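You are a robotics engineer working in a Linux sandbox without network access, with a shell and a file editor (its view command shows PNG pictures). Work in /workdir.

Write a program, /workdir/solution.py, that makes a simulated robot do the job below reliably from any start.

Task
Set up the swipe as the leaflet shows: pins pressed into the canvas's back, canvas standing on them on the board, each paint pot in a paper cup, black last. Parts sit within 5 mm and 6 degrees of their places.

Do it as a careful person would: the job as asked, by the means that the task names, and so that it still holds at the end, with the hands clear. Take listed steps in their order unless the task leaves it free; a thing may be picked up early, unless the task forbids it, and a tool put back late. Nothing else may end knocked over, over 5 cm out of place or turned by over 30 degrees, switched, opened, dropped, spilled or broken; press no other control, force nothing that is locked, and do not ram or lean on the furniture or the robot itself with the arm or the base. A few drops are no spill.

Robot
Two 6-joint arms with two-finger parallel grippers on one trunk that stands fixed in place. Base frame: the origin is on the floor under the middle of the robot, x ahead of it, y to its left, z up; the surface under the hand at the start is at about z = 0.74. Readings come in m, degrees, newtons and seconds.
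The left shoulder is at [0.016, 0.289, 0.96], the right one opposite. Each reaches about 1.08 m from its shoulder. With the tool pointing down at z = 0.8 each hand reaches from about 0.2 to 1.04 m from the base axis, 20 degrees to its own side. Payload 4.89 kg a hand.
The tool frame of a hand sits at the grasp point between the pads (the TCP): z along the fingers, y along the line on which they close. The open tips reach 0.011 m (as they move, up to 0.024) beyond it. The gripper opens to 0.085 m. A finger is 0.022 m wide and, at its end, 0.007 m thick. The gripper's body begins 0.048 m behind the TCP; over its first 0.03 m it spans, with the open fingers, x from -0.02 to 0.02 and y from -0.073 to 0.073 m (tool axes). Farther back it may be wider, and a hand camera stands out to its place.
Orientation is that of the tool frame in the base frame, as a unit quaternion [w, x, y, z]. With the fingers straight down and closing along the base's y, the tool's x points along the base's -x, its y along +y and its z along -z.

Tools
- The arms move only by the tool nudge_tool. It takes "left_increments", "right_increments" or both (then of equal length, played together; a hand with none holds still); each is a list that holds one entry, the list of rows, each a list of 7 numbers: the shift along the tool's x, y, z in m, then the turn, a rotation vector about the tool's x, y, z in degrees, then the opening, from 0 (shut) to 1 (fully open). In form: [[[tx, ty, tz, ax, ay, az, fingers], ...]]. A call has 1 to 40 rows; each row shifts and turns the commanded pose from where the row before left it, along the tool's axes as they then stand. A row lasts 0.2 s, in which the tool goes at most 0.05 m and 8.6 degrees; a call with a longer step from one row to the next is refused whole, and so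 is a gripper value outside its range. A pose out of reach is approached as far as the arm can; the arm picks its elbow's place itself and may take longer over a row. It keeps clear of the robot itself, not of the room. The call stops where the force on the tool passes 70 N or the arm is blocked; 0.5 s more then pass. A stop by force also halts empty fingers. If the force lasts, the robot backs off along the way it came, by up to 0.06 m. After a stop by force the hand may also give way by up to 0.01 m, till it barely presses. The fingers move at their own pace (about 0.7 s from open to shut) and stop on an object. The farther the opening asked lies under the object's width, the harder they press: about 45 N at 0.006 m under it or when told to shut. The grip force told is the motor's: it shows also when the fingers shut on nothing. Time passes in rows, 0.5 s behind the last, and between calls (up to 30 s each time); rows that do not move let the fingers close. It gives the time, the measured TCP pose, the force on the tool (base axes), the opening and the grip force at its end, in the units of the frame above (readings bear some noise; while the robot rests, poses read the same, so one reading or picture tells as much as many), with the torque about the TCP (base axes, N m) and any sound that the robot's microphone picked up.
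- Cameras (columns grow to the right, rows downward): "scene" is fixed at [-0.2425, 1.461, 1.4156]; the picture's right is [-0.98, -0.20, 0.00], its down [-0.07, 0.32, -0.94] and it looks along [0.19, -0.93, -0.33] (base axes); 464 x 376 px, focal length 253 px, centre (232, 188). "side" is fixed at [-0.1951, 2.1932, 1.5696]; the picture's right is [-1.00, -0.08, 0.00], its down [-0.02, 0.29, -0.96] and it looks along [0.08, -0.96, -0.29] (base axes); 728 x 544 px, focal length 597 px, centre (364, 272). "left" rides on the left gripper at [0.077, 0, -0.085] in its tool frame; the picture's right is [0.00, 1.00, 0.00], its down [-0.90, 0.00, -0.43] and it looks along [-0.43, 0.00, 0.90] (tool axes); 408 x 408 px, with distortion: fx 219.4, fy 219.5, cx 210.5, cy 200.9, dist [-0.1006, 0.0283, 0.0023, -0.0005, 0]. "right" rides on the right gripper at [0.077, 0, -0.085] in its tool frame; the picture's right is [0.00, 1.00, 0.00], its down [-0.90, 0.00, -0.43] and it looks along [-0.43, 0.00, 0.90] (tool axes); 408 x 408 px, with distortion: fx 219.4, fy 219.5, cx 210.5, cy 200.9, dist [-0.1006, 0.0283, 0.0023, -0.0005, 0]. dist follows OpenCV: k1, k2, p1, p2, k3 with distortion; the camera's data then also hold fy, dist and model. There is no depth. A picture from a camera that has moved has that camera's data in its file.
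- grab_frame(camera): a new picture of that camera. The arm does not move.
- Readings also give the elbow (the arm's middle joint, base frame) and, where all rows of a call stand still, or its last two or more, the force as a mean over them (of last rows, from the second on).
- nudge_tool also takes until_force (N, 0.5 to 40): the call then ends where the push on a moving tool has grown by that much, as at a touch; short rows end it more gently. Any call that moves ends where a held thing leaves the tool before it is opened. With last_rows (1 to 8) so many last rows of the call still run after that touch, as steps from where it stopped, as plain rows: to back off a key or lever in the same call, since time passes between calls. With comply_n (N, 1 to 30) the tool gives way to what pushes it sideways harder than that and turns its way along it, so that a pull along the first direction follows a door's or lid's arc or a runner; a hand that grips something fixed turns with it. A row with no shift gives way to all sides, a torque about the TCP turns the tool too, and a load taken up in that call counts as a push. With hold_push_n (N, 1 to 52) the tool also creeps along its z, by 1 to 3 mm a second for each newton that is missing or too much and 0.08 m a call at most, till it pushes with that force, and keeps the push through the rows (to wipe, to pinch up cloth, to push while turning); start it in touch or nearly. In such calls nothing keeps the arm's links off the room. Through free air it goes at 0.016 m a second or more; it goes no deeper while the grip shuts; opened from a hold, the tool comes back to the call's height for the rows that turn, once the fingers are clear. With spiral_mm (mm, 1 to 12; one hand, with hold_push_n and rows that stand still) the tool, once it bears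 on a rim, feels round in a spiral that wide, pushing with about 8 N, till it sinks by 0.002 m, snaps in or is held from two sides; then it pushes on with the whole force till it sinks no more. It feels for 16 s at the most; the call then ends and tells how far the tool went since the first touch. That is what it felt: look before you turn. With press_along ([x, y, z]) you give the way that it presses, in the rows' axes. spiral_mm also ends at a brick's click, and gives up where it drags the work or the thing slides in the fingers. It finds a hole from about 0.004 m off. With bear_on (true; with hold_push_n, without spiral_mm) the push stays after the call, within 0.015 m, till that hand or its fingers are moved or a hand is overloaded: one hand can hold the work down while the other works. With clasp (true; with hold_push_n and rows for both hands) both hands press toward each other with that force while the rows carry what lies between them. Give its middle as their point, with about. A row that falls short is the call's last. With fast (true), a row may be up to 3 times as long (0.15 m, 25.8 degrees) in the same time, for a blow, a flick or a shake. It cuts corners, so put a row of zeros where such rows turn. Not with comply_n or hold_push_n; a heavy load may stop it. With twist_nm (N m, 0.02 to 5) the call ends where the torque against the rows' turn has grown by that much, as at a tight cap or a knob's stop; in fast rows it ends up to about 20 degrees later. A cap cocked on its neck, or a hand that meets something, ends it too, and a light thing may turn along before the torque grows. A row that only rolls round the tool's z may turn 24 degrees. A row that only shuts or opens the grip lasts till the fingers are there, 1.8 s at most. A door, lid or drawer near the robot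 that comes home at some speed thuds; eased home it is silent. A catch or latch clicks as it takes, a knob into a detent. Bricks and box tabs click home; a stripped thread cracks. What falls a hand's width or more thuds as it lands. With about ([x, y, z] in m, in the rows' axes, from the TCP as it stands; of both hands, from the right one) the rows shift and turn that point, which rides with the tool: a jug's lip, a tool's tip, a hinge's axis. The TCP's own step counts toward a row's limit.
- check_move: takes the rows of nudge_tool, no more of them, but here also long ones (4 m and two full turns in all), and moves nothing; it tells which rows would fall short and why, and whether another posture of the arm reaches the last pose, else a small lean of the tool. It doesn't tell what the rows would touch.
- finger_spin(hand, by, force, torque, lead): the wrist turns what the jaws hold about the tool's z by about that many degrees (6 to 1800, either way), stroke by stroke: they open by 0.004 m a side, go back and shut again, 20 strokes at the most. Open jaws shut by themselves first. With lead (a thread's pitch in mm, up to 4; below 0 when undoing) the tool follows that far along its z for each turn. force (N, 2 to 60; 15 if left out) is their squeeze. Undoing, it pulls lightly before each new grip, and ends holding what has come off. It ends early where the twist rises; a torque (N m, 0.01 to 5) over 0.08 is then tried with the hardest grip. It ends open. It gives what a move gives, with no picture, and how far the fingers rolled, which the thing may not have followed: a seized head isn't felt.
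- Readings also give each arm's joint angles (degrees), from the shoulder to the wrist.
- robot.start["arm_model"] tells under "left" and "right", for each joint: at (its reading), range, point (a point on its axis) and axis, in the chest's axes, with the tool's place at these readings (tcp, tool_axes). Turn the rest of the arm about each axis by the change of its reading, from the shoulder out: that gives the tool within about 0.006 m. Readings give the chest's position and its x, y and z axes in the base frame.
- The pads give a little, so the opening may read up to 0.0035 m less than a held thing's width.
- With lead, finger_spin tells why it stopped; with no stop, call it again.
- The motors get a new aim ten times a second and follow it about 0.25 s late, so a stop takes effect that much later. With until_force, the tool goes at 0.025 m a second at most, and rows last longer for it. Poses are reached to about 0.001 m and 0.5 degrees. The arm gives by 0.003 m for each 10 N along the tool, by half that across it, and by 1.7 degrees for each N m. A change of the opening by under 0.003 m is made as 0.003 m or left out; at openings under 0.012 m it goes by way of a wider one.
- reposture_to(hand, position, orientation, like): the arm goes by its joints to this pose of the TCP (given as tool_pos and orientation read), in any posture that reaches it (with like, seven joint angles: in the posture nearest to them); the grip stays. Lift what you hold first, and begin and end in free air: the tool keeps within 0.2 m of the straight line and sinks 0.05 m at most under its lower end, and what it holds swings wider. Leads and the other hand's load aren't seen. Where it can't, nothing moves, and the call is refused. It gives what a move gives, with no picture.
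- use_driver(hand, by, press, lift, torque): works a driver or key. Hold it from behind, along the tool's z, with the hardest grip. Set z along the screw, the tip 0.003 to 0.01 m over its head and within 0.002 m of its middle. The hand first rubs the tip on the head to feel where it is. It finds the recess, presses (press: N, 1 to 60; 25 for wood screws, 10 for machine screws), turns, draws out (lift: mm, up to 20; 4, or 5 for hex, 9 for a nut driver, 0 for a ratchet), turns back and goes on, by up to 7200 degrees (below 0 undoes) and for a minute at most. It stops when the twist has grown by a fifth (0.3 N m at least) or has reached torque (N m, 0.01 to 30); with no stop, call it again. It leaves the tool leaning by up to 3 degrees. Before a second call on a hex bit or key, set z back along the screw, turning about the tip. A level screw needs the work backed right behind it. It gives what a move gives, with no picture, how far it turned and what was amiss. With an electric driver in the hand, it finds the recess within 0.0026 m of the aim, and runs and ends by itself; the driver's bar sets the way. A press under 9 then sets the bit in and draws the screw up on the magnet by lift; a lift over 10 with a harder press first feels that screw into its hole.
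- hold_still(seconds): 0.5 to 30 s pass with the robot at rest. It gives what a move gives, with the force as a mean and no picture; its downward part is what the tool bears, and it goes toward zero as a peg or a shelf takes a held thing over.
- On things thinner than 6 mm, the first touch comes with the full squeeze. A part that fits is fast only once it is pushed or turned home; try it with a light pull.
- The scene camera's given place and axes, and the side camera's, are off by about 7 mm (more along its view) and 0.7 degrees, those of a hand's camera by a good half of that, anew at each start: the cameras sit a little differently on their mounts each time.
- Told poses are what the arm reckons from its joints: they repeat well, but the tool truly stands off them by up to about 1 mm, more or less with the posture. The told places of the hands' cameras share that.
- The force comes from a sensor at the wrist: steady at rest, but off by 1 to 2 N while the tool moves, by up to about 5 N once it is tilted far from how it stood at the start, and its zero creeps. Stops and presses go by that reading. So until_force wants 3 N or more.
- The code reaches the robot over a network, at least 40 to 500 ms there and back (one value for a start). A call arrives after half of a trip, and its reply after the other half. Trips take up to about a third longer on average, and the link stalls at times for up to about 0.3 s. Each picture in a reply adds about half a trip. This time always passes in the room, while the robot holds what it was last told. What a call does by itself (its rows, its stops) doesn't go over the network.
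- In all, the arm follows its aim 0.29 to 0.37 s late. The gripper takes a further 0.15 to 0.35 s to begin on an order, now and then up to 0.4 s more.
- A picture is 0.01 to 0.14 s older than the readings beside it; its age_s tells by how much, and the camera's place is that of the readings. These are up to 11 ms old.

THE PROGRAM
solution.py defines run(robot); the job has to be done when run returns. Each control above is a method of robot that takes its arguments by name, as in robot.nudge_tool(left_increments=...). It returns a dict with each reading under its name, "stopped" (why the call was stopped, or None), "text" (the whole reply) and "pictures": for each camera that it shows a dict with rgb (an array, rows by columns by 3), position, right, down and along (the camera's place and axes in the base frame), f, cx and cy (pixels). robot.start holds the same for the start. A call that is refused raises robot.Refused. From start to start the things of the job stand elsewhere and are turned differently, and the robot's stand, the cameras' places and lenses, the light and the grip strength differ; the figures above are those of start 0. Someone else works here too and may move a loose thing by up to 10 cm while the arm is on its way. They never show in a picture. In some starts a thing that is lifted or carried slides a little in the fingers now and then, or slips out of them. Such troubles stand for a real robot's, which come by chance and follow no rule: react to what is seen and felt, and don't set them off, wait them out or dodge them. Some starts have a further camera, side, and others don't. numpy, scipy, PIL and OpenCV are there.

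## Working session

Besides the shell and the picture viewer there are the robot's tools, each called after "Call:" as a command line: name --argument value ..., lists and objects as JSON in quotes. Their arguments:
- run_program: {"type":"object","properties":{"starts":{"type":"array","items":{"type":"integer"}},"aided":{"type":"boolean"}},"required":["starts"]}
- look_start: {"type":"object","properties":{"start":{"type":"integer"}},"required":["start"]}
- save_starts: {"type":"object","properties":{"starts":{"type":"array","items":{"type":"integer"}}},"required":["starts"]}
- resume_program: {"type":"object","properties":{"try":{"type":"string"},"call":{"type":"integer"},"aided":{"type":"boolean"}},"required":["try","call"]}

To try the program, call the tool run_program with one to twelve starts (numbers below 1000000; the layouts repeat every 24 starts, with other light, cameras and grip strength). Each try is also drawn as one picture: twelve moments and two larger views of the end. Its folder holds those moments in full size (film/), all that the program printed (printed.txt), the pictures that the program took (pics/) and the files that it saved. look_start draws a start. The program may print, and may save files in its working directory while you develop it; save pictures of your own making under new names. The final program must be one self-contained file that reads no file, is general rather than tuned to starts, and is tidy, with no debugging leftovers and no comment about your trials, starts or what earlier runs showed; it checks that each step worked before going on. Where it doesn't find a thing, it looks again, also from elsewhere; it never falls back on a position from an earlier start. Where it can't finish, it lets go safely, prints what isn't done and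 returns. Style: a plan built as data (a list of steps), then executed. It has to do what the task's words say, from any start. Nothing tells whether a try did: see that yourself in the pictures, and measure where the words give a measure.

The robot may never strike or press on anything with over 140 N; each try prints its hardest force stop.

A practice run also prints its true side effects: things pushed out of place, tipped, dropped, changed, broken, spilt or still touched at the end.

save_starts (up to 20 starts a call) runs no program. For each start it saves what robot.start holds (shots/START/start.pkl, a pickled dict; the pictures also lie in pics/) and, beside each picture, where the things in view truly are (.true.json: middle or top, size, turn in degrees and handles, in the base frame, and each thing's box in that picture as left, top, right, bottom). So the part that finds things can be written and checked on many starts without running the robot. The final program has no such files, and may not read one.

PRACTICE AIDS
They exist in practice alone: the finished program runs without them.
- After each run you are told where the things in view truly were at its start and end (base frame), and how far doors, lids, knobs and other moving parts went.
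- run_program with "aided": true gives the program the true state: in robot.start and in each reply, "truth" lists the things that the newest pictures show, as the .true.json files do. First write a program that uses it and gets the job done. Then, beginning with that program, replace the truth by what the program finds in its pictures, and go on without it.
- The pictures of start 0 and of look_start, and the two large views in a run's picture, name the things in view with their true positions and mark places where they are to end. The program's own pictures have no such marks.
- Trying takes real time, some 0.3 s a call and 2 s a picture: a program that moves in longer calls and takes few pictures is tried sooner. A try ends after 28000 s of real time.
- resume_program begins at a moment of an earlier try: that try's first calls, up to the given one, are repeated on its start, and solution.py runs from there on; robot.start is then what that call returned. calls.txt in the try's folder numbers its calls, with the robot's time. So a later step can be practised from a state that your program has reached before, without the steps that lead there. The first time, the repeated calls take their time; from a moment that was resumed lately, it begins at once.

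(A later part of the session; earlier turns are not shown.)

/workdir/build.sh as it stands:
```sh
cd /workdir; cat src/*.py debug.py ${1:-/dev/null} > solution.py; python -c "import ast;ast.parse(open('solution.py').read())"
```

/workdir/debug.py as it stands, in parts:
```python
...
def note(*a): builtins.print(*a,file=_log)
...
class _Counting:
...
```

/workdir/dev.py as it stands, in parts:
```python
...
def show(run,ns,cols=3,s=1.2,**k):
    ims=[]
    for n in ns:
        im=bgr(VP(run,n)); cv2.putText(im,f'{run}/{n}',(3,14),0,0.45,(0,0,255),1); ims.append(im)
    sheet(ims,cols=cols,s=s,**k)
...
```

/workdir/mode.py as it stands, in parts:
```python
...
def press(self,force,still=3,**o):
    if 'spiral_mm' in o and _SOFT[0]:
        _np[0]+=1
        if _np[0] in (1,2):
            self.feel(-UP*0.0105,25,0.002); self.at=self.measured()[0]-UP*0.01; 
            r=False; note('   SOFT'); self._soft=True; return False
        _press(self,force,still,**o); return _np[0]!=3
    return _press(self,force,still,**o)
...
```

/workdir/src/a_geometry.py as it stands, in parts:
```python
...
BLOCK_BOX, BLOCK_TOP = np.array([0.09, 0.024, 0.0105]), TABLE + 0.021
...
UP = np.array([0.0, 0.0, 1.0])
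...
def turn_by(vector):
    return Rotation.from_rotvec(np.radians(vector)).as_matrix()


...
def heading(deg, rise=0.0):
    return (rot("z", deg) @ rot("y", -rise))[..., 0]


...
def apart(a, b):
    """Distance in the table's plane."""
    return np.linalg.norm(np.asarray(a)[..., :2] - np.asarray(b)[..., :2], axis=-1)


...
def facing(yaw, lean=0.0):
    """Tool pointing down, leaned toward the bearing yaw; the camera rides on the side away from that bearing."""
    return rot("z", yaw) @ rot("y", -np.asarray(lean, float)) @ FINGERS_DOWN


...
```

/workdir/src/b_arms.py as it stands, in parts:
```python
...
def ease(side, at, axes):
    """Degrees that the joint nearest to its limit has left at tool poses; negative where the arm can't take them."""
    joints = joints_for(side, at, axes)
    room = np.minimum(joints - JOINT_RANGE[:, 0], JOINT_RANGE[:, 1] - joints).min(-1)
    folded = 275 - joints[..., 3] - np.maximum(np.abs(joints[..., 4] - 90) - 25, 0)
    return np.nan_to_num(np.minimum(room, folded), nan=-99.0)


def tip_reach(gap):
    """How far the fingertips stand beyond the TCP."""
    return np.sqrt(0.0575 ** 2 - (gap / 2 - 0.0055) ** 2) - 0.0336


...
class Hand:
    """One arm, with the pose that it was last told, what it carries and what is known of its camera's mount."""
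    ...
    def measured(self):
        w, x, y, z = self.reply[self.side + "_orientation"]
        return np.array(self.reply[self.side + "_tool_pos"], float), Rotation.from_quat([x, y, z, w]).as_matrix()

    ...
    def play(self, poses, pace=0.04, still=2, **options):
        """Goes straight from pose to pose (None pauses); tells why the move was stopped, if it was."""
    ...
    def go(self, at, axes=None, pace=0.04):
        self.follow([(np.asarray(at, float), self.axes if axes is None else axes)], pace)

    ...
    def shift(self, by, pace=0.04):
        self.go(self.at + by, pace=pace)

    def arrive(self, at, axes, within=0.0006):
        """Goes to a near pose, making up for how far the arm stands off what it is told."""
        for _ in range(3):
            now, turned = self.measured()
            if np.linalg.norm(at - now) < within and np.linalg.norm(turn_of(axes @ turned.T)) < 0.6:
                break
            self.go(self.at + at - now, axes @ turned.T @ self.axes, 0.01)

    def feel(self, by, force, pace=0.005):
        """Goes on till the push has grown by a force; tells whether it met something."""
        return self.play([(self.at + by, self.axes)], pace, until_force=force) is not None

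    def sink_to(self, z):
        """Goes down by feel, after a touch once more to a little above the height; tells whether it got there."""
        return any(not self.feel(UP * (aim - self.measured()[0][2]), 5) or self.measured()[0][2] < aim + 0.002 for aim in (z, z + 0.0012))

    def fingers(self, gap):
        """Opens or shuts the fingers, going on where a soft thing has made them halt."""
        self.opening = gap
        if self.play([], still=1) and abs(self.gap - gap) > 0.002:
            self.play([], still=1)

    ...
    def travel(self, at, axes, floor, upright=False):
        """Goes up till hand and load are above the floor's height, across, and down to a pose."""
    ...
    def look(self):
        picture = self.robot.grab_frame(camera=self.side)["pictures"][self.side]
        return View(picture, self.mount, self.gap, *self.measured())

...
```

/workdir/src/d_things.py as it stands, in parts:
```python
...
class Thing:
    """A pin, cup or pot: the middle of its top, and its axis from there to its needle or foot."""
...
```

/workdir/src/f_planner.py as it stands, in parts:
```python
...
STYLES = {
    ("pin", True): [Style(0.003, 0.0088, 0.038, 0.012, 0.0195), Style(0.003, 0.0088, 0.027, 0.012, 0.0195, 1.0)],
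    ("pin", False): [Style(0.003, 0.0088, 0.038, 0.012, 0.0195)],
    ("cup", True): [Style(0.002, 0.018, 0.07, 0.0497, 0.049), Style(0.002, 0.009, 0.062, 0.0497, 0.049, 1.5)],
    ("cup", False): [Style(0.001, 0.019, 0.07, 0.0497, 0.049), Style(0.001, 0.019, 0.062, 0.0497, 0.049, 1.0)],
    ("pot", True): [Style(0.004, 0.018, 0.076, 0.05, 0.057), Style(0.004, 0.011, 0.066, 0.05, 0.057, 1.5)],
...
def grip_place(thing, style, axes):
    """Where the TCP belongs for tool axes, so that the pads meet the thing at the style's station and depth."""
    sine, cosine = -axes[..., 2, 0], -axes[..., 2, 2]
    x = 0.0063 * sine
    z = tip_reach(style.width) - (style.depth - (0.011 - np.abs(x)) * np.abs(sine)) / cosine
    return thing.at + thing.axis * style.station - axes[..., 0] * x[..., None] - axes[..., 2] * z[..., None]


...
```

```bash
cd /workdir && cat > exp.py <<'E'

def run(robot):
    robot=_Counting(robot)
    h=Hand(robot,'left'); h.opening=0.012
    def tr(v): note([ (t['name'][-5:],t['centre'],t['yaw'],t['tilt']) for t in v.truth if ('pin' in t['name']) and apart(t['centre'],[0.83,0.35])<0.05])
    at0,ax0=h.at.copy(),h.axes.copy()
    h.shift(UP*0.03,0.005); tr(h.look())
    h.go(at0,pace=0.005); tr(h.look())
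    foot=np.array([0.8461,0.3468,BLOCK_TOP]); along=heading(0.1)
    best=None
    for s in (-1,1):
        piv=foot+s*np.cross(UP,along)*0.0126
        poses=[(piv+turn_by(-s*along*a)@(at0-piv)-UP*0.002,turn_by(-s*along*a)@ax0) for a in range(0,51,10)]
        e=min(ease('left',*p) for p in poses); note(s,e,poses[-1][0])
        if best is None or e>best[0]: best=(e,poses)
    for p in best[1]:
        h.play([p],0.002); note(h.reply['left_wrist_torque']); tr(h.look())
    h.shift(UP*0.03,0.005); tr(h.look())
    h.go(h.at,ax0); tr(h.look())
E
sh build.sh exp.py
```

```text
(no output)
```

Call:
resume_program --try "027_start47" --call 30 --aided true

```text
start 47: the program ran to its end; ended at 119 s after 20 calls; force stops 0; side effects: pour pin is still touched; picture: runs/029_start47/film.png
truly, at the start (base frame, m): narrow canvas middle [0.794, 0.219, 0.751], turned 3.0 degrees; small paper cup middle [0.649, -0.271, 0.768], turned -96.0 degrees; green paint pot middle [0.952, -0.289, 0.778], turned -80.0 degrees; small paper cup middle [0.673, -0.365, 0.768], turned 17.0 degrees; magenta paint pot middle [0.957, -0.455, 0.778], turned -92.0 degrees; small paper cup middle [0.709, -0.475, 0.768], turned 8.0 degrees; teal paint pot middle [0.865, -0.267, 0.778], turned 4.0 degrees; small paper cup middle [0.73, -0.28, 0.768], turned -89.0 degrees; violet paint pot middle [0.819, -0.498, 0.778], turned -6.0 degrees; small paper cup middle [0.766, -0.375, 0.768], turned 15.0 degrees; black paint pot middle [0.864, -0.402, 0.778], turned -6.0 degrees; blue push pin middle [0.846, 0.347, 0.77], turned -107.0 degrees; blue push pin middle [0.662, 0.381, 0.752], turned 89.0 degrees; blue push pin middle [0.968, 0.334, 0.752], turned 116.0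 degrees; pin block middle [0.797, 0.35, 0.75], turned -90.0 degrees; pouring board middle [0.796, -0.04, 0.757], turned -90.0 degrees
truly, at the end (base frame, m): narrow canvas middle [0.794, 0.219, 0.751], turned 3.0 degrees; small paper cup middle [0.649, -0.271, 0.768], turned -96.0 degrees; green paint pot middle [0.952, -0.289, 0.778], turned -80.0 degrees; small paper cup middle [0.673, -0.365, 0.768], turned 17.0 degrees; magenta paint pot middle [0.957, -0.455, 0.778], turned -92.0 degrees; small paper cup middle [0.709, -0.475, 0.768], turned 8.0 degrees; teal paint pot middle [0.865, -0.267, 0.778], turned 4.0 degrees; small paper cup middle [0.73, -0.28, 0.768], turned -89.0 degrees; violet paint pot middle [0.819, -0.498, 0.778], turned -6.0 degrees; small paper cup middle [0.766, -0.375, 0.768], turned 15.0 degrees; black paint pot middle [0.864, -0.402, 0.778], turned -6.0 degrees; blue push pin middle [0.843, 0.391, 0.797], turned -118.0 degrees; blue push pin middle [0.968, 0.334, 0.752], turned 116.0 degrees; blue push pin middle [1.007, 0.608, 0.746], turned -177.0 degrees; pin block middle [0.796, 0.407, 0.767], turned -101.0 degrees; leaflet middle [1.071, 0.047, 0.873], turned -90.0 degrees
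```

```bash
cd /workdir && cat runs/029_start47/log.txt | cut -c1-200; cat > tmp1.py <<'E'
from dev import *
show('029_start47',range(1,11),cols=5,s=0.9)
E
python tmp1.py
```

```text
  . #1 91.2 l [0.8395 0.3443 0.8353] e[ 0.3  0.  -0.6] F[-0.7 -0.6 -0.2] g0.0197 23.1 
  look v001 left
[('h pin', [0.847, 0.347, 0.801], -114.0, 0), ('block', [0.803, 0.356, 0.769], -97.0, 12)]
  . #3 94.5 l [0.8392 0.3441 0.8088] e[ 0.  -0.2  2.9] F[-0.6 -0.1  6.2] g0.0201 23.4 
  look v002 left
[('h pin', [0.844, 0.347, 0.774], -117.0, 9), ('block', [0.795, 0.358, 0.751], -99.0, 1)]
-1 5.697479672101991 [0.8393 0.3063 0.7956]
1 24.325763439704943 [0.8391 0.3841 0.7994]
  . #5 96.9 l [0.8392 0.344  0.8085] e[ 0.  -0.3  4.6] F[-1.4 -0.5  8.8] g0.0201 23.3 
[0.12, 0.06, 0.0]
  look v003 left
[('h pin', [0.845, 0.347, 0.774], -117.0, 9), ('block', [0.796, 0.358, 0.751], -99.0, 1)]
  . #7 100.0 l [0.8391 0.3531 0.8109] e[-0.1  0.8  5.1] F[-0.4  0.7  9.9] g0.0201 23.5 
[0.2, 0.01, 0.0]
  look v004 left
[('h pin', [0.845, 0.351, 0.776], -116.0, 10), ('block', [0.796, 0.359, 0.754], -99.0, 8)]
  . #9 103.0 l [0.8389 0.3609 0.8116] e[-0.3  0.3  5.2] F[-1.6  1.6 11.4] g0.0201 23.4 
[0.09, 0.11, -0.05]
  look v005 left
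[('h pin', [0.845, 0.355, 0.778], -117.0, 14), ('block', [0.796, 0.361, 0.756], -99.0, 13)]
  . #11 106.0 l [0.8398 0.3698 0.8115] e[0.6 1.  6.1] F[-1.6  1.9 12.5] g0.0204 23.4 
[0.02, 0.03, -0.03]
  look v006 left
[('h pin', [0.845, 0.359, 0.78], -117.0, 21), ('block', [0.796, 0.363, 0.758], -99.0, 20)]
  . #13 108.9 l [0.8396 0.3783 0.8104] e[0.5 1.6 7.3] F[ 0.2  2.6 14.5] g0.0204 23.8 
[0.06, 0.0, 0.03]
  look v007 left
[('h pin', [0.846, 0.363, 0.781], -119.0, 27), ('block', [0.797, 0.364, 0.76], -99.0, 26)]
  . #15 111.8 l [0.8399 0.3873 0.8082] e[0.8 3.2 8.8] F[ 0.2  5.4 19.4] g0.0204 24.7 
[0.0, 0.04, -0.03]
  look v008 left
[('h pin', [0.846, 0.368, 0.782], -121.0, 34), ('block', [0.797, 0.367, 0.762], -99.0, 34)]
  . #17 115.1 l [0.8391 0.3836 0.8298] e[-0.  -0.5  0.4] F[-0.3  1.6  0.6] g0.0204 23.9 
  look v009 left
[('h pin', [0.845, 0.365, 0.803], -121.0, 35), ('block', [0.797, 0.358, 0.775], -101.0, 37)]
  . #19 118.4 l [0.8395 0.3841 0.83  ] e[0.4 0.  0.6] F[ 0.1 -1.   0.7] g0.0204 24.6 
  look v010 left
[('h pin', [0.844, 0.391, 0.797], -118.0, 16)]
```

View /workdir/pics/a.png

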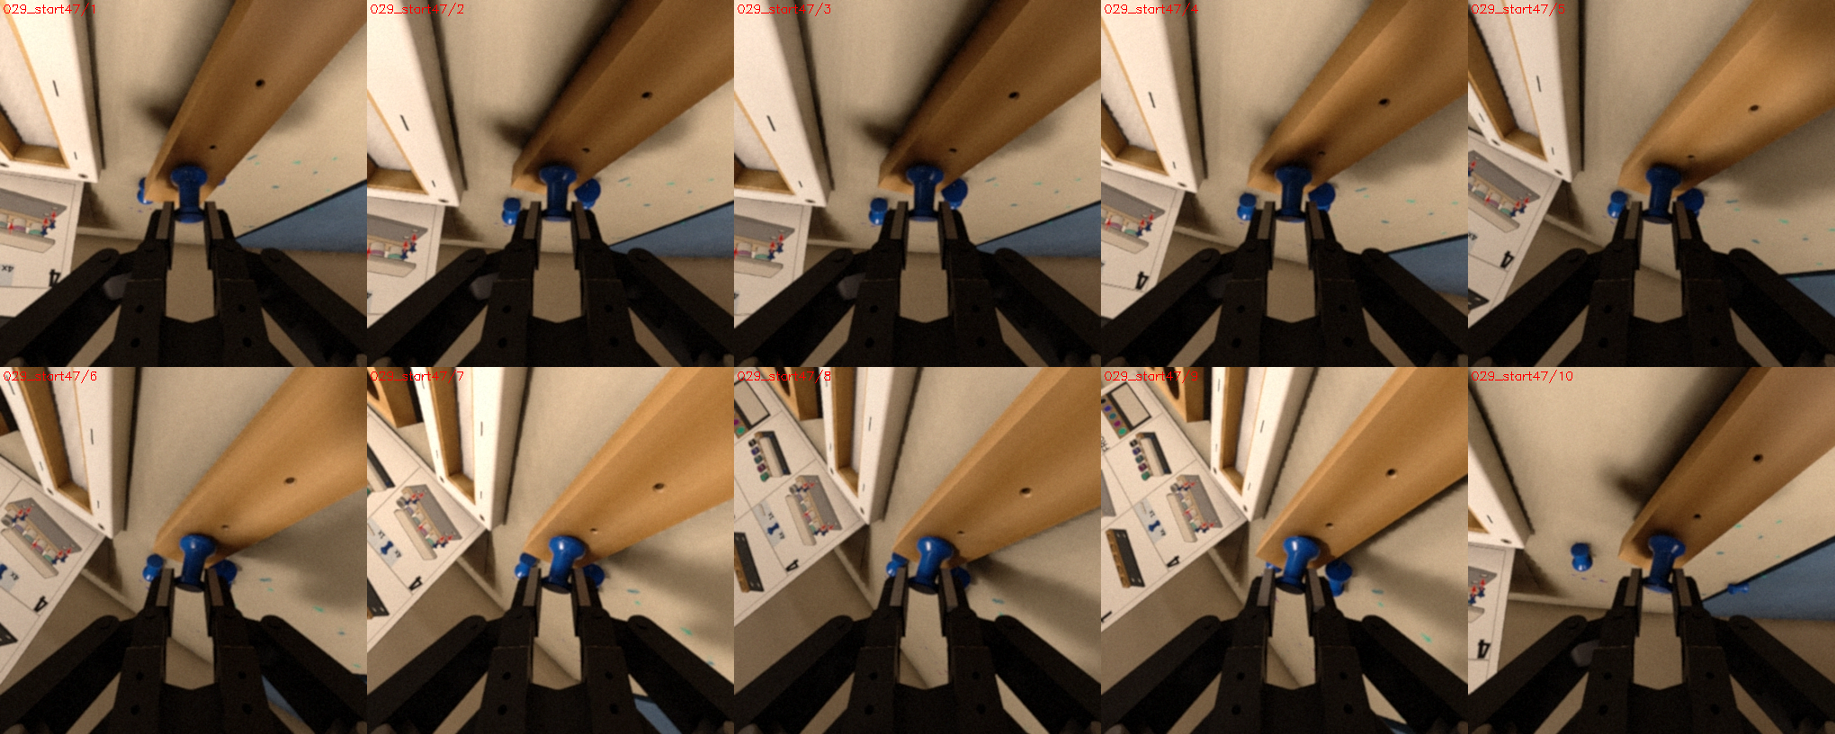

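```bash
cd /workdir && cat > exp.py <<'E'

def run(robot):
    robot=_Counting(robot)
    h=Hand(robot,'left'); h.opening=0.012
    def tr(v): note([ (t['name'][-5:],t['centre'],t['yaw'],t['tilt']) for t in v.truth if ('pin' in t['name']) and apart(t['centre'],[0.83,0.35])<0.05])
    at0,ax0=h.at.copy(),h.axes.copy()
    h.shift(UP*0.02,0.005); tr(h.look())
    h.go(at0,pace=0.005); tr(h.look())
    foot=np.array([0.8461,0.3468,BLOCK_TOP]); along=heading(-90)
    best=None
    for s in (-1,1):
        piv=foot+s*np.cross(UP,along)*0.0126
        poses=[(piv+turn_by(-s*along*a)@(at0-piv)-UP*0.001,turn_by(-s*along*a)@ax0) for a in range(0,51,10)]
        e=min(ease('left',*p) for p in poses); note(s,e,poses[-1][0])
        if s==1: best=(e,poses)
    for p in best[1]:
        h.play([p],0.002); note(h.reply['left_wrist_torque']); tr(h.look())
    h.shift(UP*0.03,0.005); tr(h.look())
    h.go(h.at,ax0); tr(h.look())
E
sh build.sh exp.py
```

```text
(no output)
```

Call:
resume_program --try "027_start47" --call 30 --aided true

```text
start 47: the program ran to its end; ended at 118 s after 20 calls; force stops 0; side effects: pour pin is still touched; picture: runs/030_start47/film.png
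truly, at the start (base frame, m): narrow canvas middle [0.794, 0.219, 0.751], turned 3.0 degrees; small paper cup middle [0.649, -0.271, 0.768], turned -96.0 degrees; green paint pot middle [0.952, -0.289, 0.778], turned -80.0 degrees; small paper cup middle [0.673, -0.365, 0.768], turned 17.0 degrees; magenta paint pot middle [0.957, -0.455, 0.778], turned -92.0 degrees; small paper cup middle [0.709, -0.475, 0.768], turned 8.0 degrees; teal paint pot middle [0.865, -0.267, 0.778], turned 4.0 degrees; small paper cup middle [0.73, -0.28, 0.768], turned -89.0 degrees; violet paint pot middle [0.819, -0.498, 0.778], turned -6.0 degrees; small paper cup middle [0.766, -0.375, 0.768], turned 15.0 degrees; black paint pot middle [0.864, -0.402, 0.778], turned -6.0 degrees; blue push pin middle [0.846, 0.347, 0.77], turned -107.0 degrees; blue push pin middle [0.662, 0.381, 0.752], turned 89.0 degrees; blue push pin middle [0.968, 0.334, 0.752], turned 116.0 degrees; pin block middle [0.797, 0.35, 0.75], turned -90.0 degrees; pouring board middle [0.796, -0.04, 0.757], turned -90.0 degrees
truly, at the end (base frame, m): narrow canvas middle [0.794, 0.219, 0.751], turned 3.0 degrees; small paper cup middle [0.649, -0.271, 0.768], turned -96.0 degrees; green paint pot middle [0.952, -0.289, 0.778], turned -80.0 degrees; small paper cup middle [0.673, -0.365, 0.768], turned 17.0 degrees; magenta paint pot middle [0.957, -0.455, 0.778], turned -92.0 degrees; small paper cup middle [0.709, -0.475, 0.768], turned 8.0 degrees; teal paint pot middle [0.865, -0.267, 0.778], turned 4.0 degrees; small paper cup middle [0.73, -0.28, 0.768], turned -89.0 degrees; violet paint pot middle [0.819, -0.498, 0.778], turned -6.0 degrees; small paper cup middle [0.766, -0.375, 0.768], turned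 15.0 degrees; black paint pot middle [0.864, -0.402, 0.778], turned -6.0 degrees; blue push pin middle [0.888, 0.347, 0.802], turned -116.0 degrees; blue push pin middle [0.968, 0.334, 0.752], turned 116.0 degrees; blue push pin middle [0.886, 0.393, 0.752], turned 114.0 degrees; pin block middle [0.85, 0.361, 0.767], turned -100.0 degrees; leaflet middle [1.071, 0.047, 0.873], turned -90.0 degrees
```

```bash
cd /workdir && cat runs/030_start47/log.txt | cut -c1-200; cat > tmp1.py <<'E'
from dev import *
show('030_start47',range(1,11),cols=5,s=0.9)
E
python tmp1.py
```

```text
  . #1 90.8 l [0.8387 0.3435 0.8258] e[-0.5 -0.8 -0.1] F[ 0.  -0.6 -0.4] g0.0197 23.1 
  look v001 left
[('h pin', [0.845, 0.347, 0.791], -114.0, 3), ('block', [0.799, 0.356, 0.762], -97.0, 8)]
  . #3 93.7 l [0.839  0.3441 0.808 ] e[-0.2 -0.2  2.1] F[-0.5 -0.1  5.4] g0.0197 23.4 
  look v002 left
[('h pin', [0.845, 0.347, 0.773], -116.0, 7), ('block', [0.795, 0.352, 0.751], -92.0, 0)]
-1 18.26149336819941 [0.8028 0.3443 0.7932]
1 15.15456195861702 [0.8806 0.3443 0.8038]
  . #5 95.9 l [0.8391 0.344  0.8078] e[-0.1 -0.3  2.9] F[-0.6 -0.1  7.5] g0.0197 23.6 
[0.1, 0.17, -0.02]
  look v003 left
[('h pin', [0.845, 0.347, 0.772], -116.0, 7), ('block', [0.795, 0.352, 0.75], -92.0, 0)]
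  . #7 98.8 l [0.8466 0.3445 0.8079] e[-0.7  0.2  0.3] F[0.3 0.1 4.5] g0.0197 23.0 
[-0.16, -0.01, 0.0]
  look v004 left
[('h pin', [0.847, 0.348, 0.772], -115.0, 12), ('block', [0.796, 0.353, 0.75], -92.0, 0)]
  . #9 101.7 l [0.855  0.3442 0.8094] e[-0.7 -0.1  0.5] F[-0.2  0.3  0.7] g0.0197 23.0 
[-0.01, -0.05, 0.03]
  look v005 left
[('h pin', [0.852, 0.348, 0.773], -115.0, 14), ('block', [0.801, 0.355, 0.752], -94.0, 1)]
  . #11 104.6 l [0.863  0.3448 0.8092] e[-1.3  0.5  0.6] F[-0.6  0.5  2.6] g0.0201 23.0 
[-0.03, -0.08, 0.04]
  look v006 left
[('h pin', [0.857, 0.349, 0.773], -117.0, 14), ('block', [0.806, 0.36, 0.751], -98.0, 1)]
  . #13 107.5 l [0.8718 0.3445 0.8072] e[-0.8  0.2  0.3] F[ 0.6 -0.7  2.2] g0.0201 22.6 
[0.06, 0.02, 0.04]
  look v007 left
[('h pin', [0.862, 0.348, 0.773], -119.0, 15), ('block', [0.812, 0.363, 0.75], -103.0, 0)]
  . #15 110.5 l [0.8808 0.3447 0.8036] e[ 0.2  0.4 -0.2] F[ 0.7  1.3 -0.1] g0.0201 24.6 
[-0.07, 0.11, 0.05]
  look v008 left
[('h pin', [0.867, 0.349, 0.775], -122.0, 21), ('block', [0.817, 0.368, 0.752], -106.0, 3)]
  . #17 113.8 l [0.8806 0.3446 0.8332] e[ 0.   0.3 -0.6] F[-0.2 -0.5 -2.7] g0.0197 22.7 
  look v009 left
[('h pin', [0.869, 0.35, 0.804], -123.0, 18), ('block', [0.823, 0.371, 0.771], -107.0, 13)]
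  . #19 117.0 l [0.8803 0.3441 0.8333] e[-0.3 -0.2 -0.5] F[-0.4 -0.2  0.7] g0.0197 22.1 
  look v010 left
[('block', [0.85, 0.36, 0.767], -99.0, 11)]
```

View /workdir/pics/a.png

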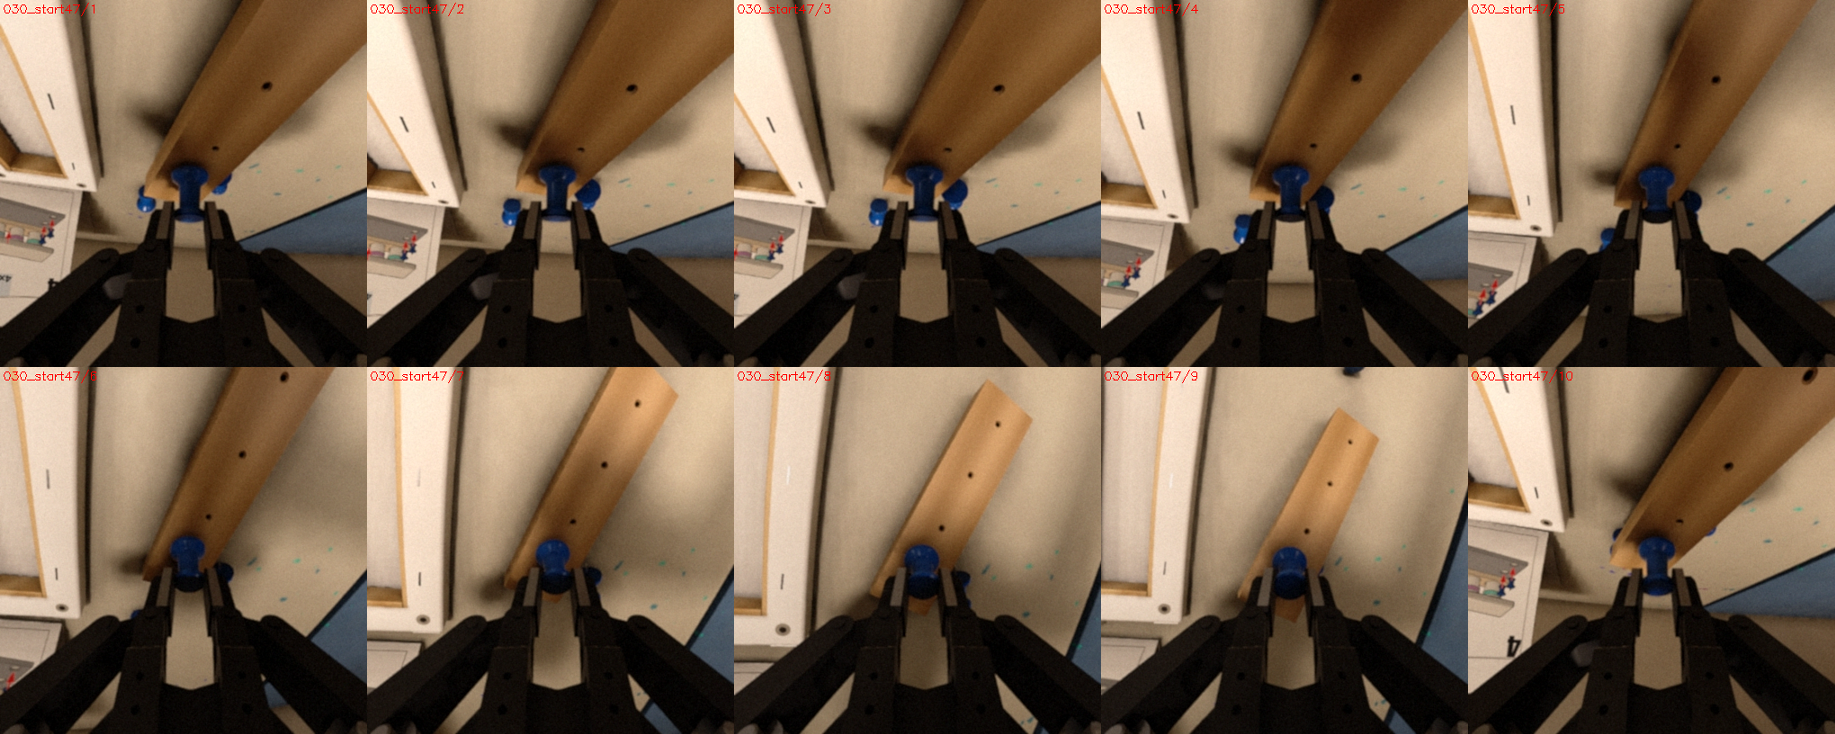

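```bash
cd /workdir && cat > exp.py <<'E'

def run(robot):
    robot=_Counting(robot)
    h=Hand(robot,'left'); r=Hand(robot,'right')
    def tr(v): note([ (t['name'][-5:],t['centre'],t['yaw'],t['tilt']) for t in v.truth if ('pin' in t['name']) and apart(t['centre'],[0.83,0.35])<0.06])
    pin=Thing('pin',np.array([0.8461,0.3468,0.7917]),-UP); st=STYLES['pin',False][0]
    axes=facing(-70,35); at=grip_place(pin,st,axes); note(ease('left',at,axes))
    h.opening=st.opening; h.travel(at+UP*0.04,axes,0.83); h.arrive(at+UP*0.04,axes); h.sink_to(at[2]); h.fingers(st.closing); tr(h.look())
    ax=facing(50,35); p=np.array([0.7978-0.065,0.3496,BLOCK_TOP])-ax[:,2]*tip_reach(0); note(ease('right',p,ax))
    r.opening=0; r.travel(p+UP*0.03,ax,0.85); r.feel(-UP*0.04,4); r.press(12,bear_on=True); tr(r.look())
    for k in range(8):
        h.shift(UP*0.003,0.001); note(h.reply['right_contact_force'],h.reply['right_tool_pos'])
        if k%2: tr(h.look())
    tr(r.look())
    r.shift(UP*0.04); tr(h.look())
E
sh build.sh exp.py
```

```text
(no output)
```

Call:
resume_program --try "027_start47" --call 26 --aided true

```text
start 47: the program ran to its end; ended at 128 s after 25 calls; force stops 0; side effects: pour pin is still touched; picture: runs/031_start47/film.png
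truly, at the start (base frame, m): narrow canvas middle [0.794, 0.219, 0.751], turned 3.0 degrees; small paper cup middle [0.649, -0.271, 0.768], turned -96.0 degrees; green paint pot middle [0.952, -0.289, 0.778], turned -80.0 degrees; small paper cup middle [0.673, -0.365, 0.768], turned 17.0 degrees; magenta paint pot middle [0.957, -0.455, 0.778], turned -92.0 degrees; small paper cup middle [0.709, -0.475, 0.768], turned 8.0 degrees; teal paint pot middle [0.865, -0.267, 0.778], turned 4.0 degrees; small paper cup middle [0.73, -0.28, 0.768], turned -89.0 degrees; violet paint pot middle [0.819, -0.498, 0.778], turned -6.0 degrees; small paper cup middle [0.766, -0.375, 0.768], turned 15.0 degrees; black paint pot middle [0.864, -0.402, 0.778], turned -6.0 degrees; blue push pin middle [0.846, 0.347, 0.77], turned -107.0 degrees; blue push pin middle [0.662, 0.381, 0.752], turned 89.0 degrees; blue push pin middle [0.968, 0.334, 0.752], turned 116.0 degrees; pin block middle [0.797, 0.35, 0.75], turned -90.0 degrees; pouring board middle [0.796, -0.04, 0.757], turned -90.0 degrees
truly, at the end (base frame, m): narrow canvas middle [0.794, 0.219, 0.751], turned 3.0 degrees; small paper cup middle [0.649, -0.271, 0.768], turned -96.0 degrees; green paint pot middle [0.952, -0.289, 0.778], turned -80.0 degrees; small paper cup middle [0.673, -0.365, 0.768], turned 17.0 degrees; magenta paint pot middle [0.957, -0.455, 0.778], turned -92.0 degrees; small paper cup middle [0.709, -0.475, 0.768], turned 8.0 degrees; teal paint pot middle [0.865, -0.267, 0.778], turned 4.0 degrees; small paper cup middle [0.73, -0.28, 0.768], turned -89.0 degrees; violet paint pot middle [0.819, -0.498, 0.778], turned -6.0 degrees; small paper cup middle [0.766, -0.375, 0.768], turned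 15.0 degrees; black paint pot middle [0.864, -0.402, 0.778], turned -6.0 degrees; blue push pin middle [0.843, 0.354, 0.799], turned -118.0 degrees; blue push pin middle [0.662, 0.381, 0.752], turned 89.0 degrees; blue push pin middle [0.968, 0.334, 0.752], turned 116.0 degrees; pin block middle [0.797, 0.375, 0.77], turned -101.0 degrees; leaflet middle [1.071, 0.047, 0.873], turned -90.0 degrees
```

```bash
cd /workdir && cat runs/031_start47/log.txt | cut -c1-200; cat > tmp1.py <<'E'
from dev import *
show('031_start47',range(1,9),cols=4,s=0.9)
E
python tmp1.py
```

```text
30.12704849924905
  . #1 83.0 l [0.8434 0.3535 0.8462] e[-0.1 -0.3  0.5] F[-0.6  1.6  1.5] g0.0381 0.1 
  . #2 84.6 l [0.8434 0.3535 0.8463] e[-0.3 -0.6  1.2] F[-0.5  1.4  1.5] g0.0381 0.1 
  . #3 86.2 l [0.8436 0.3537 0.8452] e[-0.2 -0.7  0.7] F[-0.3  1.5  1.8] g0.0381 0.1 
  . #4 89.2 l [0.8437 0.3538 0.8053] e[-0.1 -0.6  0.4] F[-0.7  1.7  1.5] g0.0381 0.0 
  . #5 91.4 l [0.8437 0.3538 0.8056] e[-0.1 -0.6  0.7] F[-0.9  1.5  1.8] g0.0201 23.7 
  look v001 left
[('h pin', [0.846, 0.346, 0.771], -108.0, 2), ('block', [0.796, 0.35, 0.751], -91.0, 0)]
25.52934179547365
  . #7 101.1 r [0.7216 0.3396 0.8095] e[-2.5  0.4 -0.9] F[-0.2 -0.9  0. ] g0.0 22.8 
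  . #8 103.8 r [0.7214 0.3398 0.7793] e[-2.7  0.6  8.9] F[ 0.2 -0.9  0.1] g0.0 22.9 stopped in row 9 (right hand): the force on the to
  . #9 105.4 r [0.7217 0.3393 0.7784] e[ 0.3 -0.5 -0.9] F[-2.7 -3.4 12.9] g0.0 22.6 
  look v002 right
[('h pin', [0.844, 0.352, 0.776], -118.0, 14), ('block', [0.796, 0.368, 0.755], -100.0, 11)]
  . #11 108.1 l [0.8435 0.3539 0.8073] e[-0.3 -0.5 -0.6] F[-0.3  2.4 -2.9] g0.0197 22.8 
[-2.8, -3.6, 12.1] [0.7215, 0.3393, 0.7786]
  . #12 110.3 l [0.8432 0.3538 0.8108] e[-0.6 -0.6 -0.1] F[ 0.2  3.  -3.2] g0.0197 22.9 
[-3.5, -3.4, 13.1] [0.7215, 0.3393, 0.7793]
  look v003 left
[('h pin', [0.844, 0.351, 0.781], -118.0, 14), ('block', [0.796, 0.368, 0.758], -100.0, 11)]
  . #14 113.0 l [0.8436 0.3537 0.8129] e[-0.2 -0.7 -1. ] F[-1.3  2.4 -3.8] g0.0197 22.8 
[-2.2, -3.4, 11.6] [0.7217, 0.3395, 0.7797]
  . #15 115.3 l [0.8437 0.354  0.8163] e[-0.1 -0.4 -0.6] F[-1.6  2.3 -3.1] g0.0197 22.6 
[-2.3, -2.5, 12.0] [0.7218, 0.3398, 0.7802]
  look v004 left
[('h pin', [0.844, 0.351, 0.787], -118.0, 14), ('block', [0.796, 0.368, 0.761], -100.0, 12)]
  . #17 117.9 l [0.8432 0.3544 0.819 ] e[-0.6 -0.  -0.9] F[-0.4  2.5 -2.7] g0.0197 22.9 
[-2.2, -2.4, 12.7] [0.7218, 0.3399, 0.7805]
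  . #18 120.1 l [0.8435 0.3542 0.8219] e[-0.3 -0.2 -1. ] F[-3.   1.6 -3.7] g0.0197 22.2 
[-1.5, -1.8, 12.7] [0.722, 0.3399, 0.7807]
  look v005 left
[('h pin', [0.844, 0.352, 0.792], -118.0, 14), ('block', [0.797, 0.369, 0.765], -99.0, 13)]
  . #20 122.8 l [0.8435 0.3541 0.8242] e[-0.3 -0.3 -1.7] F[-3.9  2.  -3.3] g0.0197 22.5 
[-0.3, -2.4, 12.7] [0.722, 0.3399, 0.781]
  . #21 125.0 l [0.8432 0.3547 0.8272] e[-0.6  0.3 -1.7] F[-3.6  2.6 -3.9] g0.0197 22.7 
[-0.6, -1.9, 13.0] [0.722, 0.3399, 0.7814]
  look v006 left
[('h pin', [0.843, 0.352, 0.798], -117.0, 14), ('block', [0.796, 0.369, 0.768], -99.0, 14)]
  look v007 right
[('h pin', [0.843, 0.352, 0.798], -117.0, 14), ('block', [0.796, 0.369, 0.768], -99.0, 14)]
  . #24 127.7 r [0.7221 0.34   0.8124] e[ 0.4  0.7 -6. ] F[ 0.1 -0.7 -0.5] g0.0 22.5 
  look v008 left
[('h pin', [0.843, 0.353, 0.799], -118.0, 20), ('block', [0.797, 0.374, 0.77], -101.0, 18)]
```

View /workdir/pics/a.png

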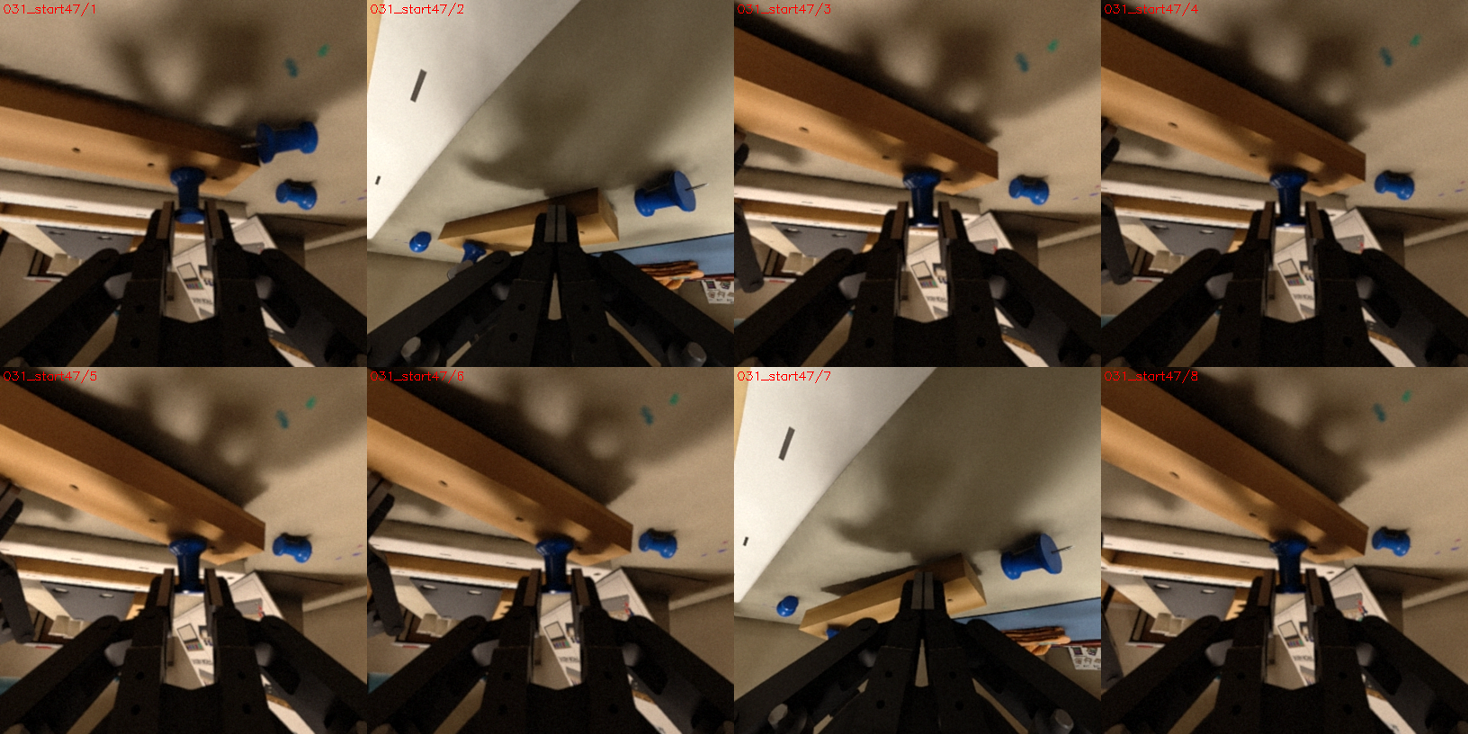

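```bash
cd /workdir && cat > exp.py <<'E'

def run(robot):
    robot=_Counting(robot)
    h=Hand(robot,'left'); r=Hand(robot,'right')
    def tr(v): note([ (t['name'][-5:],t['centre'],t['yaw'],t['tilt']) for t in v.truth if ('pin' in t['name']) and apart(t['centre'],[0.82,0.35])<0.06])
    pin=Thing('pin',np.array([0.8461,0.3468,0.7917]),-UP); st=STYLES['pin',False][0]
    axes=facing(-90,20); at=grip_place(pin,st,axes); note(ease('left',at,axes))
    h.opening=st.opening; h.travel(at+UP*0.04,axes,0.83); h.arrive(at+UP*0.04,axes); h.sink_to(at[2]); h.fingers(st.closing); tr(h.look())
    at0,ax0=h.at.copy(),h.axes.copy()
    foot=np.array([0.8461,0.3468,BLOCK_TOP]); way=heading(180); axis=np.cross(UP,way)
    piv=foot+way*0.0126
    for a in range(10,61,10):
        T=turn_by(axis*10); p=piv+T@(h.at-piv); note(ease('left',p,T@h.axes))
        h.play([(p,T@h.axes)],0.002,hold_push_n=10,press_along=[*map(float,-UP@h.axes)]); h.at,h.axes=h.measured(); note(h.reply['left_wrist_torque']); tr(h.look())
    h.shift(UP*0.03,0.005); tr(h.look())
    h.go(h.at,ax0); tr(h.look())
E
sh build.sh exp.py
```

```text
(no output)
```

Call:
resume_program --try "027_start47" --call 26 --aided true

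```text
start 47: the program ran to its end; ended at 115 s after 21 calls; force stops 0; side effects: none; picture: runs/032_start47/film.png
truly, at the start (base frame, m): narrow canvas middle [0.794, 0.219, 0.751], turned 3.0 degrees; small paper cup middle [0.649, -0.271, 0.768], turned -96.0 degrees; green paint pot middle [0.952, -0.289, 0.778], turned -80.0 degrees; small paper cup middle [0.673, -0.365, 0.768], turned 17.0 degrees; magenta paint pot middle [0.957, -0.455, 0.778], turned -92.0 degrees; small paper cup middle [0.709, -0.475, 0.768], turned 8.0 degrees; teal paint pot middle [0.865, -0.267, 0.778], turned 4.0 degrees; small paper cup middle [0.73, -0.28, 0.768], turned -89.0 degrees; violet paint pot middle [0.819, -0.498, 0.778], turned -6.0 degrees; small paper cup middle [0.766, -0.375, 0.768], turned 15.0 degrees; black paint pot middle [0.864, -0.402, 0.778], turned -6.0 degrees; blue push pin middle [0.846, 0.347, 0.77], turned -107.0 degrees; blue push pin middle [0.662, 0.381, 0.752], turned 89.0 degrees; blue push pin middle [0.968, 0.334, 0.752], turned 116.0 degrees; pin block middle [0.797, 0.35, 0.75], turned -90.0 degrees; pouring board middle [0.796, -0.04, 0.757], turned -90.0 degrees
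truly, at the end (base frame, m): narrow canvas middle [0.794, 0.219, 0.751], turned 3.0 degrees; small paper cup middle [0.649, -0.271, 0.768], turned -96.0 degrees; green paint pot middle [0.952, -0.289, 0.778], turned -80.0 degrees; small paper cup middle [0.673, -0.365, 0.768], turned 17.0 degrees; magenta paint pot middle [0.957, -0.455, 0.778], turned -92.0 degrees; small paper cup middle [0.709, -0.475, 0.768], turned 8.0 degrees; teal paint pot middle [0.865, -0.267, 0.778], turned 4.0 degrees; small paper cup middle [0.73, -0.28, 0.768], turned -89.0 degrees; violet paint pot middle [0.819, -0.498, 0.778], turned -6.0 degrees; small paper cup middle [0.766, -0.375, 0.768], turned 15.0 degrees; black paint pot middle [0.864, -0.402, 0.778], turned -6.0 degrees; blue push pin middle [0.831, 0.335, 0.775], turned -111.0 degrees; blue push pin middle [0.662, 0.381, 0.752], turned 89.0 degrees; blue push pin middle [0.968, 0.334, 0.752], turned 116.0 degrees; blue push pin middle [0.888, 0.389, 0.752], turned 114.0 degrees; pin block middle [0.784, 0.338, 0.75], turned -90.0 degrees
```

```bash
cd /workdir && cat runs/032_start47/log.txt | cut -c1-200; cat > tmp1.py <<'E'
from dev import *
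show('032_start47',range(1,10),cols=5,s=0.9)
E
python tmp1.py
```

```text
45.369062162122816
  . #1 83.6 l [0.846  0.3509 0.8466] e[-0.1  0.1  0.6] F[-0.1  0.4  1.3] g0.0381 0.1 
  . #2 85.2 l [0.8461 0.3509 0.8456] e[-0.1  0.2  0.3] F[0.  1.2 1.2] g0.0381 0.1 
  . #3 88.2 l [0.8463 0.3509 0.8059] e[0.1 0.2 0.2] F[-1.   1.2  1.1] g0.0381 0.0 
  . #4 90.5 l [0.8464 0.3509 0.806 ] e[0.2 0.2 0.3] F[-0.6  1.4  0.3] g0.0201 23.5 
  look v001 left
[('h pin', [0.846, 0.346, 0.77], -111.0, 0), ('block', [0.798, 0.352, 0.751], -93.0, 0)]
43.61578236217254
  . #6 93.3 l [0.8393 0.352  0.8044] e[ 1.1  1.3 -2.8] F[ 0.8  3.8 10.7] g0.0204 23.5 
[-0.3, 0.13, 0.02]
  look v002 left
[('h pin', [0.843, 0.347, 0.771], -109.0, 3), ('block', [0.796, 0.352, 0.751], -92.0, 0)]
40.927789549916795
  . #8 96.1 l [0.8316 0.3503 0.8026] e[-0.1 -1.7 -2.1] F[-0.5  1.   8.8] g0.0204 24.5 
[-0.24, 0.01, -0.02]
  look v003 left
[('h pin', [0.838, 0.345, 0.771], -109.0, 5), ('block', [0.791, 0.351, 0.75], -92.0, 0)]
38.94021146365021
  . #10 98.8 l [0.8245 0.3508 0.8015] e[ 0.1  0.5 -0.1] F[-0.4  0.9 11.8] g0.0211 27.0 
[-0.11, 0.31, -0.21]
  look v004 left
[('h pin', [0.835, 0.345, 0.772], -105.0, 9), ('block', [0.788, 0.346, 0.75], -88.0, 0)]
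36.42368838528284
  . #12 101.5 l [0.8175 0.3504 0.8006] e[-0.1 -0.4  1.3] F[1.  2.  9.5] g0.0211 27.9 
[-0.11, 0.43, 0.03]
  look v005 left
[('h pin', [0.831, 0.342, 0.772], -103.0, 13), ('block', [0.786, 0.343, 0.75], -86.0, 0)]
33.88352194382649
  . #14 104.2 l [0.8103 0.3502 0.8002] e[-0.6 -0.2  3. ] F[ 1.6 -0.6  8.9] g0.0211 28.4 
[-0.07, 0.35, 0.04]
  look v006 left
[('h pin', [0.829, 0.341, 0.773], -103.0, 19), ('block', [0.785, 0.342, 0.751], -87.0, 0)]
31.634547482053833
  . #16 107.6 l [0.8033 0.3507 0.8034] e[-0.5  0.5  7.8] F[-9.4  5.  10.8] g0.0105 10.5 stopped in row 6 (left hand): the held thing left 
[-0.78, -1.08, -0.84]
  look v007 left
[('h pin', [0.829, 0.336, 0.775], -106.0, 8), ('block', [0.782, 0.338, 0.751], -89.0, 1)]
  . #18 110.9 l [0.8035 0.351  0.8321] e[ 0.2  0.3 -1.3] F[-1.1  2.1  1.9] g0.0116 0.0 
  look v008 left
[('h pin', [0.831, 0.335, 0.775], -111.0, 6), ('block', [0.784, 0.338, 0.75], -90.0, 0)]
  . #20 114.5 l [0.804  0.3506 0.832 ] e[ 0.7 -0.1 -1.4] F[0.4 1.3 0.5] g0.0116 0.0 
  look v009 left
[('h pin', [0.831, 0.335, 0.775], -110.0, 3), ('block', [0.784, 0.338, 0.75], -90.0, 0)]
```

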